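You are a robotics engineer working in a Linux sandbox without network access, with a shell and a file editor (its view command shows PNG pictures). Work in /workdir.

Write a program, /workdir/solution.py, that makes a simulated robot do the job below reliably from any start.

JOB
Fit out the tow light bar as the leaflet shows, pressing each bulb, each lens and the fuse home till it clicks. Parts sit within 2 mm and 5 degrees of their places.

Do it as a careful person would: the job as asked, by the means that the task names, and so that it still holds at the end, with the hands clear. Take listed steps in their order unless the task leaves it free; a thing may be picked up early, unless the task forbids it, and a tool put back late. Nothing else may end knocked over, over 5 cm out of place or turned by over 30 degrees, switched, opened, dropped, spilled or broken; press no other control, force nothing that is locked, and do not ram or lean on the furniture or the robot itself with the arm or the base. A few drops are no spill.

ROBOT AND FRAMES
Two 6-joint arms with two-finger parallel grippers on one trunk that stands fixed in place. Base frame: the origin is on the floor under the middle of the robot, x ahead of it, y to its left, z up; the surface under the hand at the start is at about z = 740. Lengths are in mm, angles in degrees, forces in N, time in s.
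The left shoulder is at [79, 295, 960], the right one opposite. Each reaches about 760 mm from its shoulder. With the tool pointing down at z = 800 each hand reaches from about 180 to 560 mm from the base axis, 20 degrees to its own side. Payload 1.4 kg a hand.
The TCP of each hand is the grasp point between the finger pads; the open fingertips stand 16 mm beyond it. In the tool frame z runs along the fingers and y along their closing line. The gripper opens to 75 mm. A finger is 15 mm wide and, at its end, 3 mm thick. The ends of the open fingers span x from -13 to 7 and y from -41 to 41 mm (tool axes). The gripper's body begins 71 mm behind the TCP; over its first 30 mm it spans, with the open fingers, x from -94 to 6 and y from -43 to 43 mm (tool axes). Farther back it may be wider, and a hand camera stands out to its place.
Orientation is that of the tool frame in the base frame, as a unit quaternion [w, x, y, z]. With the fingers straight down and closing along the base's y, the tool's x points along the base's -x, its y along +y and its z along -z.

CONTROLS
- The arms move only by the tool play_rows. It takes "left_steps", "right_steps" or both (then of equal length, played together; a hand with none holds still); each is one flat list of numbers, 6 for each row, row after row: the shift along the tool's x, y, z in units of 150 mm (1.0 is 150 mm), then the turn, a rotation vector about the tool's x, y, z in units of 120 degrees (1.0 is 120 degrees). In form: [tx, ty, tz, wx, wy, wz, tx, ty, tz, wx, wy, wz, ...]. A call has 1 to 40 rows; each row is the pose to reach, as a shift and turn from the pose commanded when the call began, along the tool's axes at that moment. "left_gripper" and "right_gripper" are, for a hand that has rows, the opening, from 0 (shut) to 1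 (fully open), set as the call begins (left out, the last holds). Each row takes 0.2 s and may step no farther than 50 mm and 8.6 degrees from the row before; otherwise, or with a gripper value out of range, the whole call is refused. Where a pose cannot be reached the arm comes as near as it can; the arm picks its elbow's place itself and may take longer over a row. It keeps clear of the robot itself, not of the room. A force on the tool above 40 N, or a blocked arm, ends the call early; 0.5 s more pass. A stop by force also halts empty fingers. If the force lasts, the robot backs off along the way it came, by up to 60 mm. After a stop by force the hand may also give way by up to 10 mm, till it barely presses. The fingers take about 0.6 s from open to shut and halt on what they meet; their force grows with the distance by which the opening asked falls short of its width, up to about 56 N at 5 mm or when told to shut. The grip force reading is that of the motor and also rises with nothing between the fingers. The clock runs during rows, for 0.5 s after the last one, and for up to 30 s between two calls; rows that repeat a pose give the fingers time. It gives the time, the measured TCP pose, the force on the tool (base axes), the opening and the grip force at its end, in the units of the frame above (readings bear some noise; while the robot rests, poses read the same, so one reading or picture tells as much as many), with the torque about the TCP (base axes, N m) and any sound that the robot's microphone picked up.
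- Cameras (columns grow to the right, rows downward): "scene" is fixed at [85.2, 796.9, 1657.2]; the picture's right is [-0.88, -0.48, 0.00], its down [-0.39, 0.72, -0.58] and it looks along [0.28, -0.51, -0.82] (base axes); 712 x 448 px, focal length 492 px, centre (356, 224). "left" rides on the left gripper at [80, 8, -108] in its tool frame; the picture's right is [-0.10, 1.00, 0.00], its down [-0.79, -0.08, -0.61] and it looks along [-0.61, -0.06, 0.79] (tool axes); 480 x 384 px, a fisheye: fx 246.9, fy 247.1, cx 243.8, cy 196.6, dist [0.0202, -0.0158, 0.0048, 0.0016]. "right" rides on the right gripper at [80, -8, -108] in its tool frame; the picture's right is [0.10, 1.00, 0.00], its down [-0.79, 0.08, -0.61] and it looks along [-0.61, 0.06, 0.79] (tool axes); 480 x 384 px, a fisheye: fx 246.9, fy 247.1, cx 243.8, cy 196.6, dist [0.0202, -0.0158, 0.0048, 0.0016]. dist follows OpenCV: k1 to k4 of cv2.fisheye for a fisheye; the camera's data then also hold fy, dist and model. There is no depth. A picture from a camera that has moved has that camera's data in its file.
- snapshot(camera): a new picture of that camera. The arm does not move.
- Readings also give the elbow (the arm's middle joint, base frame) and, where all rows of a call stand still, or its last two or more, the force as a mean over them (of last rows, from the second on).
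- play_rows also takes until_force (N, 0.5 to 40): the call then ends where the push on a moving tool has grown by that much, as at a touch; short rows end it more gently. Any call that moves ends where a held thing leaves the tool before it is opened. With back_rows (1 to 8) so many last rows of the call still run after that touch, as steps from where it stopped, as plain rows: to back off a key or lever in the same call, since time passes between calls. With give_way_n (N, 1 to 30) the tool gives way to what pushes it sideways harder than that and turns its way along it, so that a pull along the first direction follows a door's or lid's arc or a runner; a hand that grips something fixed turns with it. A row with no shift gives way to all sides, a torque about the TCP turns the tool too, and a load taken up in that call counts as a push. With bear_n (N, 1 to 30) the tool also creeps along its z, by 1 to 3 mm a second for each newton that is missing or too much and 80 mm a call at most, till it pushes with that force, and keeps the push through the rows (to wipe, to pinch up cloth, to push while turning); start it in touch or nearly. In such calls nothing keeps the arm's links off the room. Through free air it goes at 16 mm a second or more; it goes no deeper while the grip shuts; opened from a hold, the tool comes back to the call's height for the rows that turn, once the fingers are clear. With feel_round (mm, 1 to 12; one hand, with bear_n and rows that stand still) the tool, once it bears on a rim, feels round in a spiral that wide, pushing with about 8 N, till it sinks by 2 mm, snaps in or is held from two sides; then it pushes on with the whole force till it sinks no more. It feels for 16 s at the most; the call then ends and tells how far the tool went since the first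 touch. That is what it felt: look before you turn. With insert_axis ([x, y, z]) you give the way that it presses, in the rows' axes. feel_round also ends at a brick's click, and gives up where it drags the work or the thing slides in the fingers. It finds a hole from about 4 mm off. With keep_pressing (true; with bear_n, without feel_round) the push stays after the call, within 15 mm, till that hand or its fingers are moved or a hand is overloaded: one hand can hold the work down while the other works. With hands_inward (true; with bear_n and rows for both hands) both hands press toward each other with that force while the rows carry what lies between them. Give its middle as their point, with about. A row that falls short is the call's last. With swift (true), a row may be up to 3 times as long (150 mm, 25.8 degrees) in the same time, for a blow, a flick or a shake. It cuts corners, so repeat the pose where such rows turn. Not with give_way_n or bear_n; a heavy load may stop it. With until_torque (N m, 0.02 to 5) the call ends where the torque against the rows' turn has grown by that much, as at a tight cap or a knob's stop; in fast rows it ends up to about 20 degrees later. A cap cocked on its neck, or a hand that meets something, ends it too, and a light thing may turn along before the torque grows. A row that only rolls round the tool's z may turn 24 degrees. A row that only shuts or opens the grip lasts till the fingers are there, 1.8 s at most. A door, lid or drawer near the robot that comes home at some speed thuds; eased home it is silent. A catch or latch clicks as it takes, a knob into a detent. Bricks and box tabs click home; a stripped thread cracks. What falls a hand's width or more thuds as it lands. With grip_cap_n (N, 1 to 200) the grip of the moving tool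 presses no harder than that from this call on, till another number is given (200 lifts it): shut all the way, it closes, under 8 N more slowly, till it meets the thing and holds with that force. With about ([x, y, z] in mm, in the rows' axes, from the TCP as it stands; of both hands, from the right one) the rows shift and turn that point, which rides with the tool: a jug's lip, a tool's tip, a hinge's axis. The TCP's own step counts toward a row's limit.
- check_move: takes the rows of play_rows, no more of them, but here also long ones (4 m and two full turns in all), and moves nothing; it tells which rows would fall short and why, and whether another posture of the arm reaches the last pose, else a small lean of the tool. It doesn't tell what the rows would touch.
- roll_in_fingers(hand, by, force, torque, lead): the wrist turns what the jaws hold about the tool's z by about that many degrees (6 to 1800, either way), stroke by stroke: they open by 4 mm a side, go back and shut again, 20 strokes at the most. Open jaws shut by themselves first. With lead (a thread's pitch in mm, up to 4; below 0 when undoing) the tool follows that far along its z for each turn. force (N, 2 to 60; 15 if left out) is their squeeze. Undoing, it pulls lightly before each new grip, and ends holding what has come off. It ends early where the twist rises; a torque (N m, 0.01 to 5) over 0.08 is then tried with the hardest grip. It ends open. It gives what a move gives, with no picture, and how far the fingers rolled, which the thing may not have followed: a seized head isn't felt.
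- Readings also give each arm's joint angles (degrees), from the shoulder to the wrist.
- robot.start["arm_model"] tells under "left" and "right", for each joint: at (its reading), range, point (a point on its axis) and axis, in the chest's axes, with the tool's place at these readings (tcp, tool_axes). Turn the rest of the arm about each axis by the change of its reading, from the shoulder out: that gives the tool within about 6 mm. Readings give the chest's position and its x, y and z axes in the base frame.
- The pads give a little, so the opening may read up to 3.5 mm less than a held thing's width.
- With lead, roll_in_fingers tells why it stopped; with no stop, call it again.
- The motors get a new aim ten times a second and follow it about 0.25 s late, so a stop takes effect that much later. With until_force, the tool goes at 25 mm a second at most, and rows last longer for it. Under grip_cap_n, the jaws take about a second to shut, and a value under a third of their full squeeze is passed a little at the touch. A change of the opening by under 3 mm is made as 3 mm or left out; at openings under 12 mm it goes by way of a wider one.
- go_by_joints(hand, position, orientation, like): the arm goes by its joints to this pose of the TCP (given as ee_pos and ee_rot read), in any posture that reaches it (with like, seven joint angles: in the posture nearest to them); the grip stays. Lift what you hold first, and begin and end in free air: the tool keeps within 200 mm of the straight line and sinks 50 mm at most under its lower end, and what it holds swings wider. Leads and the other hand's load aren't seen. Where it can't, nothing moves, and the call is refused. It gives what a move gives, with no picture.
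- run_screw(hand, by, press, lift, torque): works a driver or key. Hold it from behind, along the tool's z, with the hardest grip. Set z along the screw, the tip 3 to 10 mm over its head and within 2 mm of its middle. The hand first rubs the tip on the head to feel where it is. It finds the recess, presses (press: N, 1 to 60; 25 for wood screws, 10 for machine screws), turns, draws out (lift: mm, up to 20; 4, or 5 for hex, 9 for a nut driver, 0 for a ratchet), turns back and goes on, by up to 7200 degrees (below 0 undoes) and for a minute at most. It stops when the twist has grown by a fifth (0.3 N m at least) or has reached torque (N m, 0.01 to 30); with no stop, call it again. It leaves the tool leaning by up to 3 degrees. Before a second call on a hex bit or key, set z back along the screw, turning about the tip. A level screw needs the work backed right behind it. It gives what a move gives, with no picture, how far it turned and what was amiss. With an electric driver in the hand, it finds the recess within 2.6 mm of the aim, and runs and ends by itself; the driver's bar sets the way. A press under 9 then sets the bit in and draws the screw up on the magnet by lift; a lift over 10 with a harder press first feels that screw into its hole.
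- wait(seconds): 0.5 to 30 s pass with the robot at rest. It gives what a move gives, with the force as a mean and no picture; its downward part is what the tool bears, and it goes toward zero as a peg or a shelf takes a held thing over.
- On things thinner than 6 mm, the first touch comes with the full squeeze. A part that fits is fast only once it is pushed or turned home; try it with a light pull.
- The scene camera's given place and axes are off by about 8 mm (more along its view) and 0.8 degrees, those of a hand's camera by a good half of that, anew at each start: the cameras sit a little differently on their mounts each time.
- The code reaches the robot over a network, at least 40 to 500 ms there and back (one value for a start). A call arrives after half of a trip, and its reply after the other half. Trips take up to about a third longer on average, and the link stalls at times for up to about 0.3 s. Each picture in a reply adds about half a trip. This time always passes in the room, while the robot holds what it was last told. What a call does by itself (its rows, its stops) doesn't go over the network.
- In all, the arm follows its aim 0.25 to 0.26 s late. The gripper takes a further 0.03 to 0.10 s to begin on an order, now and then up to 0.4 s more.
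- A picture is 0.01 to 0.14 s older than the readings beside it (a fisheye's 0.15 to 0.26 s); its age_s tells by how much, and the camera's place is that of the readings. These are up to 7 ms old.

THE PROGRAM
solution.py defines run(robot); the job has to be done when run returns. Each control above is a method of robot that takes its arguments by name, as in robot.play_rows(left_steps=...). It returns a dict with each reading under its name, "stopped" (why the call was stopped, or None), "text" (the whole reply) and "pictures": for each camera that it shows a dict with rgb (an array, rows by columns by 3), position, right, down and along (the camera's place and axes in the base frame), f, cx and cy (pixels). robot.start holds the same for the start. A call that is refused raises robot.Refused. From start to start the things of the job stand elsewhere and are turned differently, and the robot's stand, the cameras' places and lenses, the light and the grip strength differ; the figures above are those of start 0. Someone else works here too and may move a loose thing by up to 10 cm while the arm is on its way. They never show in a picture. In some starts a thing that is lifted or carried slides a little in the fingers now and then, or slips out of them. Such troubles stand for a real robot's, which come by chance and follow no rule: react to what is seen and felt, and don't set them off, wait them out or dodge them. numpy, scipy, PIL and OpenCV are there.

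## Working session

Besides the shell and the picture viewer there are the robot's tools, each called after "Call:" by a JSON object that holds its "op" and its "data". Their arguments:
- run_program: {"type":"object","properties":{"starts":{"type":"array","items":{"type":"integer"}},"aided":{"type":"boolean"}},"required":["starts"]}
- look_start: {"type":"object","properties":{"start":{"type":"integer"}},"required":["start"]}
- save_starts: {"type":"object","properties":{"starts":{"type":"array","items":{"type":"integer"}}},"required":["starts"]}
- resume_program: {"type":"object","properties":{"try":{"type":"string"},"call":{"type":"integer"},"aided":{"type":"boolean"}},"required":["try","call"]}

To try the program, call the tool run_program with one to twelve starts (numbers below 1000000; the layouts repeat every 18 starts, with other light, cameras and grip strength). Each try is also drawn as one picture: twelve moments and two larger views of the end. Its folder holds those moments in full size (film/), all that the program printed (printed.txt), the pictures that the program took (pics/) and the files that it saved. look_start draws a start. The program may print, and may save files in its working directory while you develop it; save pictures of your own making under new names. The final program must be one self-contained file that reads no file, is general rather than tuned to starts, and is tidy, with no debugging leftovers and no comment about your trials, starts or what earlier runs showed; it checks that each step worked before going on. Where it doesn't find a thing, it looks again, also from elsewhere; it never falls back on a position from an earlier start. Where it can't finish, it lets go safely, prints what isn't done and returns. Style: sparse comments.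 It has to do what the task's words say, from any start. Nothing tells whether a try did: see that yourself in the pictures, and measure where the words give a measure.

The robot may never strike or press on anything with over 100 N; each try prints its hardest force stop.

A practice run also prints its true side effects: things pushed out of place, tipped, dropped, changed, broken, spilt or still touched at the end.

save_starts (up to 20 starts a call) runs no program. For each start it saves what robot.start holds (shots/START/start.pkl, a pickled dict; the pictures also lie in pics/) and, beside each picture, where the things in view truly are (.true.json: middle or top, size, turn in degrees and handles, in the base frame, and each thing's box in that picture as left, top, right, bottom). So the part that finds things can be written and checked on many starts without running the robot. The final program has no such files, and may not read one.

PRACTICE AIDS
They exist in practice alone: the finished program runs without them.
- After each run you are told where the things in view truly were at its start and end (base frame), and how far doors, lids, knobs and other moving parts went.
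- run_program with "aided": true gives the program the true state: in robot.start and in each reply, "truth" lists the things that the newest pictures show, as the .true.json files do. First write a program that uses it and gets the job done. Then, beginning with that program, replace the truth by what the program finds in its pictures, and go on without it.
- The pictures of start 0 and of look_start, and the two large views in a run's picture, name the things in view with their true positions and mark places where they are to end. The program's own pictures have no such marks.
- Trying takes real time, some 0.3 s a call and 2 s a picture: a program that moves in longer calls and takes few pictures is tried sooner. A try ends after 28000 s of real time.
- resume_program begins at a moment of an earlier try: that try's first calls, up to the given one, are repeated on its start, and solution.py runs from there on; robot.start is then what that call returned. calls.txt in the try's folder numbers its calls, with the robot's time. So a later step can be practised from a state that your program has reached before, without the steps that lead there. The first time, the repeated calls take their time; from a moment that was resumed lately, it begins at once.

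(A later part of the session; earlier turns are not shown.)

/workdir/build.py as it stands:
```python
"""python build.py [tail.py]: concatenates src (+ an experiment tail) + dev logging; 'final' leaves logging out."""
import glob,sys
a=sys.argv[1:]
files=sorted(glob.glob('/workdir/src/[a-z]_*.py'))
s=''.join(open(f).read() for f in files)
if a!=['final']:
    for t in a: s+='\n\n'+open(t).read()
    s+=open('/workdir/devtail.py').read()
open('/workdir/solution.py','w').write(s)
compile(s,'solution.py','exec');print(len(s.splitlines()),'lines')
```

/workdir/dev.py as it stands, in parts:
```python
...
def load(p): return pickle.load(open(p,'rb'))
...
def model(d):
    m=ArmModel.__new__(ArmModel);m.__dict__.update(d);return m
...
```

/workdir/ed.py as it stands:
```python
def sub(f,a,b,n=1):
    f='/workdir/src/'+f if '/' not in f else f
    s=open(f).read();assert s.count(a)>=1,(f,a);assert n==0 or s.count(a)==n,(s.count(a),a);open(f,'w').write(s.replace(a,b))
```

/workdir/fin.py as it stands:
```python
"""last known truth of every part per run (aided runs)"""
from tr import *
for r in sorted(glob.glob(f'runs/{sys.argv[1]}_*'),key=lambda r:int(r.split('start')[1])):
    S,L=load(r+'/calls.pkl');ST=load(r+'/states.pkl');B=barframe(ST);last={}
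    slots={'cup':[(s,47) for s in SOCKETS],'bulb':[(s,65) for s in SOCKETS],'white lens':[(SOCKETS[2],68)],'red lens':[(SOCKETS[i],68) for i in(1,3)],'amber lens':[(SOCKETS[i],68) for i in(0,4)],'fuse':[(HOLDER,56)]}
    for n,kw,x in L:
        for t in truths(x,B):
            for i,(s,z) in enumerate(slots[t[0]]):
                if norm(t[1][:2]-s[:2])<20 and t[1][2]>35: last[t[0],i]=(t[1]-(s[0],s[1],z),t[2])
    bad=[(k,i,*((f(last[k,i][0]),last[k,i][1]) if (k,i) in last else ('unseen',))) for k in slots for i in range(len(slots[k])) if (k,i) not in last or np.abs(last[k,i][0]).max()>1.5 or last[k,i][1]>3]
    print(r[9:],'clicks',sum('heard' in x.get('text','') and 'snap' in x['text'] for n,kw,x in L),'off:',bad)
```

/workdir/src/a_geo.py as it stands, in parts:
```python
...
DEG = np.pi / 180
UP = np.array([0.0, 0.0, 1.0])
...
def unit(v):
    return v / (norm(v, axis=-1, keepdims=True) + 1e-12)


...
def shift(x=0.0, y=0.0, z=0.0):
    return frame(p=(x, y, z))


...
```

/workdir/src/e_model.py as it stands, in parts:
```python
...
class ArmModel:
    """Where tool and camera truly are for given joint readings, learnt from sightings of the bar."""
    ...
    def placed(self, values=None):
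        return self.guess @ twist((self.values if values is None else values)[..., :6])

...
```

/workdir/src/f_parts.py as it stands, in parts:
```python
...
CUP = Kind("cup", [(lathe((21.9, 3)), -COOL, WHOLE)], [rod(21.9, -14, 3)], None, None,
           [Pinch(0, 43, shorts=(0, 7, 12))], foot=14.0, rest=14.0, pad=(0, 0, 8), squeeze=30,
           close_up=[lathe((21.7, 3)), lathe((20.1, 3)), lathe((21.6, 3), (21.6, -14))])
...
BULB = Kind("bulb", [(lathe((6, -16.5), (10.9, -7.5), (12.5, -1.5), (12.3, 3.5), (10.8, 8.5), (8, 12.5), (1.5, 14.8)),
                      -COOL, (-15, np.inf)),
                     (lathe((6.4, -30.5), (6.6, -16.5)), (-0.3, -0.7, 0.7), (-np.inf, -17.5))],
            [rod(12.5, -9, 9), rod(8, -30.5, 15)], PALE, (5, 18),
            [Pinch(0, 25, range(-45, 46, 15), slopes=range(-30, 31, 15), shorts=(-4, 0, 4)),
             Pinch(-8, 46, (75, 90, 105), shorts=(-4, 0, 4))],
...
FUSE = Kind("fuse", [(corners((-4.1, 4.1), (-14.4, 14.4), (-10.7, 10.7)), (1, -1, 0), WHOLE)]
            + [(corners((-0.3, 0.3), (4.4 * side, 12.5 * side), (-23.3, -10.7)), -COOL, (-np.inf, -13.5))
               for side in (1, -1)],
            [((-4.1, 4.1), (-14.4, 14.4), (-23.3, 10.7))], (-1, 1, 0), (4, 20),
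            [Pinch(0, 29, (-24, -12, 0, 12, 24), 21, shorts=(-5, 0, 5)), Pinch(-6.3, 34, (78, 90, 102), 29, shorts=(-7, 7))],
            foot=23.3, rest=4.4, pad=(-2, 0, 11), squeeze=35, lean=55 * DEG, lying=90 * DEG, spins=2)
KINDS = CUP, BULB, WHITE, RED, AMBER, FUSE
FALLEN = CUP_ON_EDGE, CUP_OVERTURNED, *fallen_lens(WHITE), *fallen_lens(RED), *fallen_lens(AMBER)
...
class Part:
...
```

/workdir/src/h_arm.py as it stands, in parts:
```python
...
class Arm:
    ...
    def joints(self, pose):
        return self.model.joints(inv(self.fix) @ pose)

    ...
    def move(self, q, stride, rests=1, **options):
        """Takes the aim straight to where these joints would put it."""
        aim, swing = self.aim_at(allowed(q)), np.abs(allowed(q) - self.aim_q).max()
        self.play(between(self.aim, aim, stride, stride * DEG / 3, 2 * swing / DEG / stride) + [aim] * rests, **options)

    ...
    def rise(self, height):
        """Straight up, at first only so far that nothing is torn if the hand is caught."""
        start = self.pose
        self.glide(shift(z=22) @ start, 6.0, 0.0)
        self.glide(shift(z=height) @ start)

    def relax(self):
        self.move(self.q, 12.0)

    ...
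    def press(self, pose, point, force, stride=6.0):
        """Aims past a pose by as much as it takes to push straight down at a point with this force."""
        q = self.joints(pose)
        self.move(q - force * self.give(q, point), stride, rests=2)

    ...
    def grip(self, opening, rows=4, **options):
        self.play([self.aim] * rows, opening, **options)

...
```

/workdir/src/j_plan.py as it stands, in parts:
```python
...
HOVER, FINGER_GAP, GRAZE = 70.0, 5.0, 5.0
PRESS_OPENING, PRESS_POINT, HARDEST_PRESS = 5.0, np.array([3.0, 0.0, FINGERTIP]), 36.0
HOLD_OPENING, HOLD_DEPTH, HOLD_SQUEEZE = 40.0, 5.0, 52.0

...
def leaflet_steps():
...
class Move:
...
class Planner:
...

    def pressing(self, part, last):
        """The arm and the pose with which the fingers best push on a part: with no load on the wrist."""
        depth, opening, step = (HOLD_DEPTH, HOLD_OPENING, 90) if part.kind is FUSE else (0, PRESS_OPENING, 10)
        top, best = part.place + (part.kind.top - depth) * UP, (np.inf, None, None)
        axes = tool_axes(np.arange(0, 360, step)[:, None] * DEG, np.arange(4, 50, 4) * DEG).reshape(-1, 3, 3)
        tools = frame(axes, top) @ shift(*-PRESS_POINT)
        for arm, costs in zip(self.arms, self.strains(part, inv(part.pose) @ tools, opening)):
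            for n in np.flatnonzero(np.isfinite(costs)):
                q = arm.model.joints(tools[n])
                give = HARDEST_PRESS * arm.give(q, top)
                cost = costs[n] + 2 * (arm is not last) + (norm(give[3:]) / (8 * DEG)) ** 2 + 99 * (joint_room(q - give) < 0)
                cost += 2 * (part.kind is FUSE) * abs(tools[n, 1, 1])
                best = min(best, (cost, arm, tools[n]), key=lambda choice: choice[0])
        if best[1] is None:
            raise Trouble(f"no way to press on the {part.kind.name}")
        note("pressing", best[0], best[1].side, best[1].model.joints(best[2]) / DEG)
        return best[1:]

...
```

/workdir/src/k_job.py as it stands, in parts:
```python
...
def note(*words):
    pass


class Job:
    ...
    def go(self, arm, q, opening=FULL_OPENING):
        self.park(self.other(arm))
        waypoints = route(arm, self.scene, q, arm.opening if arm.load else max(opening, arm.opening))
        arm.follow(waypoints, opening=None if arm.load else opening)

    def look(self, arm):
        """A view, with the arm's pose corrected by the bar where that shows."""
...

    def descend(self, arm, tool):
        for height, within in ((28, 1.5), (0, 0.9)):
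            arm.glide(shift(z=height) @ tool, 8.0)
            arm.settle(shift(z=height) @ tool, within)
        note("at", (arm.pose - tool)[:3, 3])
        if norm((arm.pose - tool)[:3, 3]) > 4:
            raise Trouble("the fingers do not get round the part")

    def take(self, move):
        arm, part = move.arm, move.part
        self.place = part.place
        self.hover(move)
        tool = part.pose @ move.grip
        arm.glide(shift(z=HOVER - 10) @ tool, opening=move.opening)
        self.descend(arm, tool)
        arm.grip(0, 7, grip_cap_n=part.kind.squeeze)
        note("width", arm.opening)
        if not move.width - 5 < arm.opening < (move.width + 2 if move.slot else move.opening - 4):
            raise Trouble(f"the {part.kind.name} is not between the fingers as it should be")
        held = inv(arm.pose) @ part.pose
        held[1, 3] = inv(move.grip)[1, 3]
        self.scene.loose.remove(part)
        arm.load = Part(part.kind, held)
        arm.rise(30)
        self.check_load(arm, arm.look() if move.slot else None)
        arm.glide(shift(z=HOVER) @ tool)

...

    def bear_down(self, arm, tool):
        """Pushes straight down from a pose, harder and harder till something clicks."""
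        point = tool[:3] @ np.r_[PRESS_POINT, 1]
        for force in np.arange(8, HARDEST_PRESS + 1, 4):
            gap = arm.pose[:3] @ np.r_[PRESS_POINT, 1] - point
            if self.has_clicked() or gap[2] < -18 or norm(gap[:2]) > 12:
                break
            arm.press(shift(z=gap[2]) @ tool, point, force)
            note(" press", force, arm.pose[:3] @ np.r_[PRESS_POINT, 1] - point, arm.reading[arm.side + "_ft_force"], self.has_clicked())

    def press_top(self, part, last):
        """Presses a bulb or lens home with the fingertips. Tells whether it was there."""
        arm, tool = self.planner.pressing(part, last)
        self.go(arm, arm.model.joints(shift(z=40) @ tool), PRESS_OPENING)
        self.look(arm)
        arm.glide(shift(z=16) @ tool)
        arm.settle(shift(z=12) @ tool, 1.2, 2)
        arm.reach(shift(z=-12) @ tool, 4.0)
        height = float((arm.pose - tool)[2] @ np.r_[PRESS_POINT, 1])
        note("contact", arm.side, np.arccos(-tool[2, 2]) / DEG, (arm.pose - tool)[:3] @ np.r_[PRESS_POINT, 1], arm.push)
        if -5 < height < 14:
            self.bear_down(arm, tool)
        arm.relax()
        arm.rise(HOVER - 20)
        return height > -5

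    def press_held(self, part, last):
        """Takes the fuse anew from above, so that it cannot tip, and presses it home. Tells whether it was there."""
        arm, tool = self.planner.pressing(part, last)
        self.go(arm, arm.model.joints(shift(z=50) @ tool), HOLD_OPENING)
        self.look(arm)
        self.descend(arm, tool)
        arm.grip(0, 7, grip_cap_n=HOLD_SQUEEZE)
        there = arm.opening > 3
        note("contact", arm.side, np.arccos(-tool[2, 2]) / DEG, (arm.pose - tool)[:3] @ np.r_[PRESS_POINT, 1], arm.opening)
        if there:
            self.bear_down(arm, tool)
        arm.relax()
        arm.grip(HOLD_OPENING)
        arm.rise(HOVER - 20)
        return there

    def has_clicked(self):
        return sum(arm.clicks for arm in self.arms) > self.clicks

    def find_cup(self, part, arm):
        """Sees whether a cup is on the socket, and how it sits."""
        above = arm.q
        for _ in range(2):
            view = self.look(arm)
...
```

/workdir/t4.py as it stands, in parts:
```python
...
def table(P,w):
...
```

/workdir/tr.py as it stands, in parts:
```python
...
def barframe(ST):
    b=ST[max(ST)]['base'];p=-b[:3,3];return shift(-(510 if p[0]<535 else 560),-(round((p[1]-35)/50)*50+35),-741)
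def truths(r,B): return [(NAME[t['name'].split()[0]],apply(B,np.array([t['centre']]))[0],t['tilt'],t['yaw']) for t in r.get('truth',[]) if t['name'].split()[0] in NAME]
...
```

```bash
cd /workdir && cat > /tmp/e3.py <<'EOF'
from ed import sub
sub('j_plan.py','''    def pressing(self, part, last):''','''    def pressing(self, part, last, opening, depth, headings):''')
sub('j_plan.py','''        depth, opening, step = (HOLD_DEPTH, HOLD_OPENING, 90) if part.kind is FUSE else (0, PRESS_OPENING, 10)
''','')
sub('j_plan.py','np.arange(0, 360, step)[:, None] * DEG','np.array(headings)[:, None] * DEG')
sub('j_plan.py','''                cost += 2 * (part.kind is FUSE) * abs(tools[n, 1, 1])
''','')
sub('j_plan.py','HOLD_OPENING, HOLD_DEPTH, HOLD_SQUEEZE = 40.0, 5.0, 52.0','HOLD_OPENING, HOLD_SQUEEZE = 60.0, 52.0')
a=open('src/k_job.py').read()
a=a.replace('''        arm, tool = self.planner.pressing(part, last)
        self.go(arm, arm.model.joints(shift(z=40) @ tool), PRESS_OPENING)''','''        arm, tool = self.planner.pressing(part, last, PRESS_OPENING, 0, range(0, 360, 10))
        self.go(arm, arm.model.joints(shift(z=40) @ tool), PRESS_OPENING)''')
i=a.index('    def press_held(');j=a.index('    def has_clicked(')
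a=a[:i]+'''    def press_held(self, part, last):
        """Takes the fuse anew from above and presses it home. Tells whether it was there.

        If it has tipped over in its holder, the second, deeper hold on its faces stands it up.
        """
        for depth, headings in ((5, (0, 90, 180, 270)), (11, (90, 270))):
            arm, tool = self.planner.pressing(part, last, HOLD_OPENING, depth, headings)
            self.go(arm, arm.model.joints(shift(z=50) @ tool), HOLD_OPENING)
            self.look(arm)
            self.descend(arm, tool)
            arm.grip(0, 7, grip_cap_n=HOLD_SQUEEZE)
            there = any(abs(arm.opening - width) < 3 for width in (FUSE.width, FUSE_THICKNESS))
            note("contact", arm.side, np.arccos(-tool[2, 2]) / DEG, (arm.pose - tool)[:3] @ np.r_[PRESS_POINT, 1], arm.opening)
            if there:
                self.bear_down(arm, tool)
            arm.relax()
            arm.grip(arm.opening + 2 * FINGER_GAP + 2)
            arm.rise(HOVER - 20)
            if there:
                return True
        return False

'''+a[j:]
open('src/k_job.py','w').write(a)
sub('f_parts.py','''KINDS = CUP,''','''FUSE_THICKNESS = 8.2
KINDS = CUP,''')
EOF
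python /tmp/e3.py; python build.py; awk '($1>=335 && $1<=385) || ($1>=520 && $1<=665)' runs/023_start31/log.txt | grep -v " bar \| step" | cut -c1-110
```

```text
1882 lines
336 contact right 28.00 [2.1 0.9 2.1] 7.20
337  press 8.00 [-2.2 -1.1 -0.5] [-1.0 0.4 8.6] False
338  press 12.00 [-3.9 -1.4 -2.6] [0.5 -0.4 12.3] False
339  press 16.00 [-5.8 -2.8 -5.5] [-1.0 0.1 15.5] False
340  press 20.00 [-7.0 -3.0 -8.1] [-0.5 -0.5 19.8] False
341  press 24.00 [-8.9 -3.8 -11.7] [-1.7 -1.3 24.6] False
342  press 28.00 [-10.2 -4.9 -18.5] [-0.4 -0.2 26.5] False
345 pressing 7.08 right [30.2 37.7 -46.7 -47.3 1.7 3.2]
350 contact right 28.00 [4.0 2.3 3.1] 6.10
351  press 8.00 [-1.5 0.6 0.5] [0.3 -0.8 5.3] False
352  press 12.00 [-1.8 0.3 -1.7] [0.1 0.5 11.4] False
353  press 16.00 [-3.4 -0.8 -4.2] [-1.0 -0.1 15.4] False
354  press 20.00 [-4.7 -1.4 -6.8] [-0.2 -0.1 19.6] False
355  press 24.00 [-6.2 -2.0 -10.4] [-1.0 0.7 23.2] False
356  press 28.00 [-7.8 -3.3 -17.5] [-1.7 -0.3 27.5] False
357  press 32.00 [-8.4 -2.8 -20.0] [-1.6 -0.4 31.3] False
360 TROUBLE bulb 3 is not home True
366 MOVE bulb [0.0 0.0 72.8] right 5.16 bulb 1 37.00
368 hover 1.50 0.00
368 take [0.0 0.0 0.0] 1.50 0.00
376 at [0.9 0.4 0.8]
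377 width 23.90
380 held [-0.8 -0.0 -0.5] [-0.1 -0.0 0.1]
384 held [0.1 0.1 0.0] [0.6 0.0 -0.8]
520 MOVE bulb [54.9 114.7 12.4] left 55.61 [-235.0 -80.0 12.5] 24.81
522 hover 1.96 15.58
530 take [0.4 -0.3 -0.1] 4.42 37.16
537 at [6.2 -0.8 5.7]
537 TROUBLE the fingers do not get round the part
551 MOVE bulb [56.1 113.4 12.4] left 45.16 [-315.0 180.0 12.5] 24.81
553 hover 2.26 20.78
553 take [-0.2 -1.5 -0.0] 2.26 20.78
564 at [4.6 -1.3 2.7]
564 TROUBLE the fingers do not get round the part
579 MOVE bulb [57.4 110.5 12.3] left 46.38 [-315.0 180.0 12.5] 24.81
581 hover 2.07 18.70
590 take [-0.3 0.1 -0.2] 4.52 41.56
598 at [3.6 -0.7 2.6]
598 TROUBLE the fingers do not get round the part
613 MOVE bulb [56.1 111.2 12.5] left 50.29 [-315.0 180.0 12.5] 28.00
615 hover 1.50 0.00
621 take [1.4 0.1 -0.1] 4.53 22.68
629 at [3.7 -0.4 4.1]
629 TROUBLE the fingers do not get round the part
644 MOVE bulb [57.4 110.6 12.3] left 52.68 [-235.0 -80.0 12.5] 24.81
647 hover 2.07 18.70
655 take [-0.4 -0.5 -0.1] 4.18 21.01
665 at [2.7 -0.7 2.8]
```

```bash
cd /workdir && python tr.py 023_start31 322 360 | cut -c1-130; awk '($1>=360 && $1<=520 && /MOVE/) || ($1>=665 && $1<=700)' runs/023_start31/log.txt | grep -v " bar \| step" | cut -c1-110
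```

```text
322 r [-0.2 -0.2 74.6] [0.0 0.1] true  [2 1 77] 2 F [-2.0 -1.8 0.7] w 24.0   
323 r [1.1 0.5 74.2] [0.1 -0.4] true  [3 1 77] 3 F [-1.9 -1.2 2.6] w 24.0   
324 r [2.8 1.5 74.2] [0.2 -1.0] true  [4 2 78] 7 F [-1.7 -0.7 2.6] w 24.0   
325 r [1.2 1.1 71.2] [-0.0 -0.3] true  [2 1 75] 9 F [0.2 -1.3 0.6] w 24.0   
326 r [1.7 0.7 66.5] [0.0 -0.1] true  [2 1 70] 8 F [-2.6 -2.2 2.7] w 24.0   end [1.7 0.7 43.7] 2.70
327 r [1.8 0.4 67.3] [0.0 -0.1] true  [2 1 70] 8 F [-1.6 0.4 -0.4] w 24.0   
328 r [2.0 0.0 67.2] [0.0 -0.1] true  [0 0 66] 0 F [-0.4 0.9 -0.4] w 36.0   
329 r [-3.2 -2.5 95.5]  true bul [0 0 66] 0 F [0.6 0.1 0.2] w 36.0   
330 r [-2.0 -2.1 142.9]  true bul [0 0 66] 0 F [-1.0 -1.2 -0.2] w 36.0   
331 r [-2.7 -0.3 142.6]  true bul [0 0 66] 0 F [-0.3 -0.1 -0.3] w 6.1   
332 snapshot bar 114 0.44 [-0.2 1.4 -0.8]
333 r [-3.0 -3.5 113.6]  true bul [0 0 66] 0 F [0.1 0.0 0.2] w 6.1   
334 r [-2.4 -0.6 114.5]  true bul [0 0 66] 0 F [1.5 0.9 0.0] w 6.1   
335 r [-2.9 -1.9 113.1]  true bul [0 0 66] 0 F [-1.0 -1.3 -0.1] w 6.1   
336 r [-0.9 -0.8 102.3]  true bul [1 1 67] 5 F [-1.3 -1.0 7.2] w 6.1   contact right 28.00 [2.1 0.9 2.1] 7.20
337 r [-4.9 -2.6 99.8]  true bul [0 0 66] 1 F [-1.0 0.4 8.6] w 6.2   
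338 r [-6.5 -3.0 97.7]  true bul [-1 0 66] 3 F [0.5 -0.4 12.3] w 6.2   
339 r [-8.3 -4.3 94.8]  true bul [-1 -1 65] 5 F [-1.0 0.1 15.5] w 6.2   
340 r [-9.5 -4.4 92.3]  true bul [-1 -1 65] 5 F [-0.5 -0.5 19.8] w 6.2   
341 r [-11.3 -5.2 88.7]  true bul [-1 -1 65] 5 F [-1.7 -1.3 24.6] w 6.2   
342 r [-12.4 -6.2 81.8]  true bul [-1 -1 65] 5 F [-0.4 -0.2 26.5] w 6.1   
343 r [-4.9 -1.6 101.4]  true bul [0 0 66] 0 F [-0.3 -0.8 4.2] w 6.1   
344 r [-5.9 -2.7 117.9]  true bul [0 0 66] 0 F [0.5 -0.1 -0.6] w 6.1   
345 r [-4.2 0.3 156.7]  true bul [0 0 66] 0 F [0.5 0.7 0.3] w 6.1   
346 r [-3.6 -1.1 143.0]  true bul [0 0 66] 0 F [0.6 -0.7 -0.6] w 6.1   
347 snapshot bar 115 0.45 [0.5 0.1 -0.9]
348 r [-3.4 -1.5 114.5]  true bul [0 0 66] 0 F [-0.4 0.2 0.4] w 6.1   
349 r [-3.3 -1.5 113.9]  true bul [0 0 66] 0 F [-2.0 -0.7 -0.4] w 6.1   
350 r [1.1 0.5 103.3]  true bul [1 1 67] 5 F [-1.5 -0.1 6.1] w 6.1   contact right 28.00 [4.0 2.3 3.1] 6.10
351 r [-4.3 -1.0 100.8]  true bul [0 0 66] 1 F [0.3 -0.8 5.3] w 6.1   
352 r [-4.6 -1.3 98.5]  true bul [0 -1 66] 1 F [0.1 0.5 11.4] w 6.1   
353 r [-6.0 -2.3 96.1]  true bul [0 -1 66] 3 F [-1.0 -0.1 15.4] w 6.1   
354 r [-7.3 -2.9 93.5]  true bul [0 -1 65] 5 F [-0.2 -0.1 19.6] w 6.1   
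355 r [-8.7 -3.4 89.9]  true bul [0 -1 65] 5 F [-1.0 0.7 23.2] w 6.2   
356 r [-10.2 -4.7 82.9]  true bul [0 -1 65] 5 F [-1.7 -0.3 27.5] w 6.2   
357 r [-10.9 -4.2 80.4]  true bul [0 -1 65] 5 F [-1.6 -0.4 31.3] w 6.2   
358 r [-2.8 0.0 102.1]  true bul [1 0 66] 2 F [-1.5 -0.2 3.8] w 6.1   
359 r [-4.6 -1.1 118.5]  true bul [0 0 66] 0 F [-0.1 0.2 0.0] w 6.1   
360 r [-0.1 1.8 156.7]  true bul [0 0 66] 0 F [-0.9 0.4 0.4] w 6.1   TROUBLE bulb 3 is not home True

366 MOVE bulb [0.0 0.0 72.8] right 5.16 bulb 1 37.00
409 MOVE bulb [-234.1 96.8 12.7] right 1.81 bulb 2 65.00
449 MOVE bulb [5.2 309.9 12.3] left 8.18 [-315.0 180.0 12.5] 12.00
474 MOVE bulb [-315.4 179.1 12.2] left 0.09 bulb 4 45.00
520 MOVE bulb [54.9 114.7 12.4] left 55.61 [-235.0 -80.0 12.5] 24.81
665 at [2.7 -0.7 2.8]
666 width 24.60
682 MOVE bulb [-224.6 -87.6 12.5] right 5.83 bulb 3 57.00
686 hover 2.89 54.03
686 take [-2.2 -0.2 -0.3] 2.89 54.03
693 at [-0.4 -0.8 -0.0]
694 width 24.00
697 held [-1.8 0.1 -1.2] [-0.2 0.0 0.2]
```

```bash
cd /workdir && cat > an43.py <<'EOF'
from tr import *
import re
rows=[]
for r in sorted(glob.glob('runs/02[13-9]_*')):
    S,L=load(r+'/calls.pkl');ST=load(r+'/states.pkl');B=barframe(ST);n=0
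    for l in open(r+'/log.txt'):
        w=l.split()
        if len(w)<2: continue
        if w[1]=='MOVE': kind=w[2] if w[2] in('bulb','fuse','cup') else w[2]+' lens'
        if w[1]=='contact': side=w[2];lean=float(w[3]);n+=1
        if w[1]=='press' and kind!='fuse':
            v=list(map(float,re.findall(r'-?\d+\.?\d*',l)));k=int(v[0]);x=L[k-1][2];s=ST[k][side]
            T=[t for t in truths(x,B) if t[0]==kind];t=min(T,key=lambda t:norm(t[1]-s['pose'][:3,3])) if T else None
            m=ArmModel.__new__(ArmModel);m.values,m.guess,m.base=s['values'],s['guess'],s['base']
            out=unit((s['pose'][:3,3]-m.placed()[:3,3])*(1,1,0));left=np.cross(UP,out);g=np.array(v[2:5])
            if t: rows.append((r[5:],n,kind,lean,v[1],v[7],g@out,g@left,g[2],t[2],'True' in l,(t[1]-(0,round(t[1][1]/85)*85,0))@out,s['q'][2]/DEG))
pickle.dump(rows,open('press.pkl','wb'))
EOF
python an43.py; python - <<'EOF'
from dev import *
R=load('press.pkl')
for kind in('bulb','lens'):
    print(kind)
    for F in(8,12,16,20,24):
        A=np.array([r[3:] for r in R if kind in r[2] and r[4]==F and not r[10]],float)
        if len(A)<3: continue
        print(F,len(A),'out',A[:,3].mean().round(1),A[:,3].std().round(1),'left',A[:,4].mean().round(1),A[:,4].std().round(1),'tilt by out-gap:',[(a,int(m.sum()),round(float(A[m,6].mean()),1),round(float(A[m,8].mean()),1)) for a in range(-10,6,2) for m in[(A[:,3]>=a)&(A[:,3]<a+2)] if m.sum()>1])
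    print('click at',np.unique([r[4] for r in R if kind in r[2] and r[10]],return_counts=True))
    last={}
    for r in R:
        if kind in r[2]: last.setdefault(r[:2],[]).append(r)
    for k,v in last.items():
        if v[-1][4]>=24 and (not v[-1][10] or v[-1][4]>24): print(k,v[0][3],round(v[0][12]),[(round(r[6]),round(r[7]),r[9]) for r in v],v[-1][10])
EOF
```

```text
bulb
8 113 out -0.1 1.3 left 0.1 0.6 tilt by out-gap: [(-4, 5, 1.2, -0.2), (-2, 56, 0.5, -0.0), (0, 50, 0.4, -0.0)]
12 112 out -0.8 1.7 left 0.1 0.6 tilt by out-gap: [(-6, 4, 4.2, -1.1), (-4, 10, 2.0, -0.3), (-2, 69, 1.0, -0.2), (0, 28, 0.7, -0.0)]
16 46 out -2.0 1.7 left 0.2 0.9 tilt by out-gap: [(-8, 2, 5.5, -1.4), (-6, 3, 4.3, -1.0), (-4, 17, 2.4, -0.6), (-2, 20, 1.6, -0.3), (0, 4, 0.2, 0.1)]
20 6 out -4.3 3.1 left 0.4 1.1 tilt by out-gap: [(-8, 2, 5.0, -1.4), (-6, 2, 5.0, -0.9)]
24 4 out -8.4 1.4 left 0.7 1.0 tilt by out-gap: [(-10, 2, 5.0, -1.4), (-8, 2, 5.0, -0.9)]
click at (array([12., 16., 20., 24., 28., 32.]), array([ 1, 65, 40,  2,  1,  1]))
('021_start18', 1) 28.0 -37 [(-1, 0, 1), (-4, 1, 5), (-5, 1, 5), (-6, 1, 5), (-8, 1, 5), (-9, 0, 3)] True
('023_start31', 2) 28.0 -46 [(-2, 0, 1), (-4, 1, 3), (-6, 1, 5), (-8, 1, 5), (-10, 1, 5), (-11, 1, 5)] False
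('023_start31', 3) 28.0 -47 [(-1, 1, 1), (-1, 1, 1), (-3, 1, 3), (-5, 1, 5), (-6, 1, 5), (-8, 1, 5), (-9, 2, 5)] False
('023_start31', 6) 24.0 -46 [(-3, 1, 1), (-3, 0, 1), (-6, 0, 6), (-7, -1, 5), (-10, -1, 5), (-12, -1, 5), (-9, -3, 1)] True
lens
8 98 out 0.3 1.2 left 0.1 0.8 tilt by out-gap: [(-2, 35, 3.0, -6.9), (0, 59, 0.0, 0.0), (2, 2, 0.0, 0.0)]
12 98 out -0.2 1.6 left 0.0 0.8 tilt by out-gap: [(-4, 3, 70.0, -161.6), (-2, 62, 0.0, 0.0), (0, 31, 0.0, 0.0)]
16 68 out -1.2 1.1 left -0.1 0.9 tilt by out-gap: [(-4, 14, 7.9, -17.3), (-2, 43, 0.3, -0.1), (0, 10, 0.0, 0.0)]
20 7 out -2.6 2.0 left 0.2 1.7 tilt by out-gap: [(-6, 2, 105.0, -242.4), (-4, 2, 0.0, 0.0), (-2, 3, 0.3, 0.0)]
click at (array([16., 20., 24.]), array([29, 61,  5]))
('021_start24', 6) 32.0 -41 [(-2, 2, 105), (-3, 2, 105), (-4, 2, 105), (-6, 2, 105), (-7, 2, 105)] False
('021_start24', 13) 32.0 -48 [(-2, 1, 105), (-2, 1, 105), (-4, 1, 105), (-5, 1, 105), (-7, 2, 105)] False
```

```bash
cd /workdir && cat > /tmp/e4.py <<'EOF'
from ed import sub
sub('k_job.py','''    def bear_down(self, arm, tool):
        """Pushes straight down from a pose, harder and harder till something clicks."""
        point = tool[:3] @ np.r_[PRESS_POINT, 1]
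''','''    def bear_down(self, arm, tool, steer=0.0):
        """Pushes straight down from a pose, harder and harder till something clicks, steering against any drift."""
        point, aside = tool[:3] @ np.r_[PRESS_POINT, 1], np.zeros(2)
''')
sub('k_job.py','''            arm.press(shift(z=gap[2]) @ tool, point, force)
''','''            aside -= steer * (force > 8) * gap[:2].clip(-3, 3)
            arm.press(shift(*aside, gap[2]) @ tool, point, force)
''')
sub('k_job.py','''        if -5 < height < 14:
            self.bear_down(arm, tool)''','''        if -5 < height < 14:
            self.bear_down(arm, tool, 0.8 * (part.kind is BULB))''')
sub('k_job.py','def descend(self, arm, tool):','def descend(self, arm, tool, allowance=4.0):')
sub('k_job.py','if norm((arm.pose - tool)[:3, 3]) > 4:','if norm((arm.pose - tool)[:3, 3]) > allowance:')
sub('k_job.py','''opening=move.opening)
        self.descend(arm, tool)''','''opening=move.opening)
        self.descend(arm, tool, 4.0 if move.slot else 6.5)''')
EOF
python /tmp/e4.py
cat > x8.py <<'EOF'
# experiment: two bulbs and the fuse, which is put in off-centre
_begin = Job.begin
def begin(self):
    _begin(self)
    self.steps = [self.steps[1][2:4], self.steps[-1]]
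    self.scene.fitted += [Part(s.kind, s.pose) for s in leaflet_steps()[4]]
    self.planner.rescuing = lambda steps: Move(np.inf)
    return True
Job.begin = begin
_lower = Job.lower
ONCE = []
def lower(self, move, offset):
    arm = move.arm
    if move.slot.kind is FUSE and not ONCE:
        ONCE.append(3.2 if int(abs(arm.robot.start['left_ee_pos'][0] * 10)) % 2 else -3.6)
        note("OFFSET", ONCE[0])
        arm.load.pose = inv(arm.pose) @ shift(x=-ONCE[0]) @ arm.pose @ arm.load.pose
    return _lower(self, move, offset)
Job.lower = lower
EOF
python build.py x8.py
```

```text
1904 lines
```

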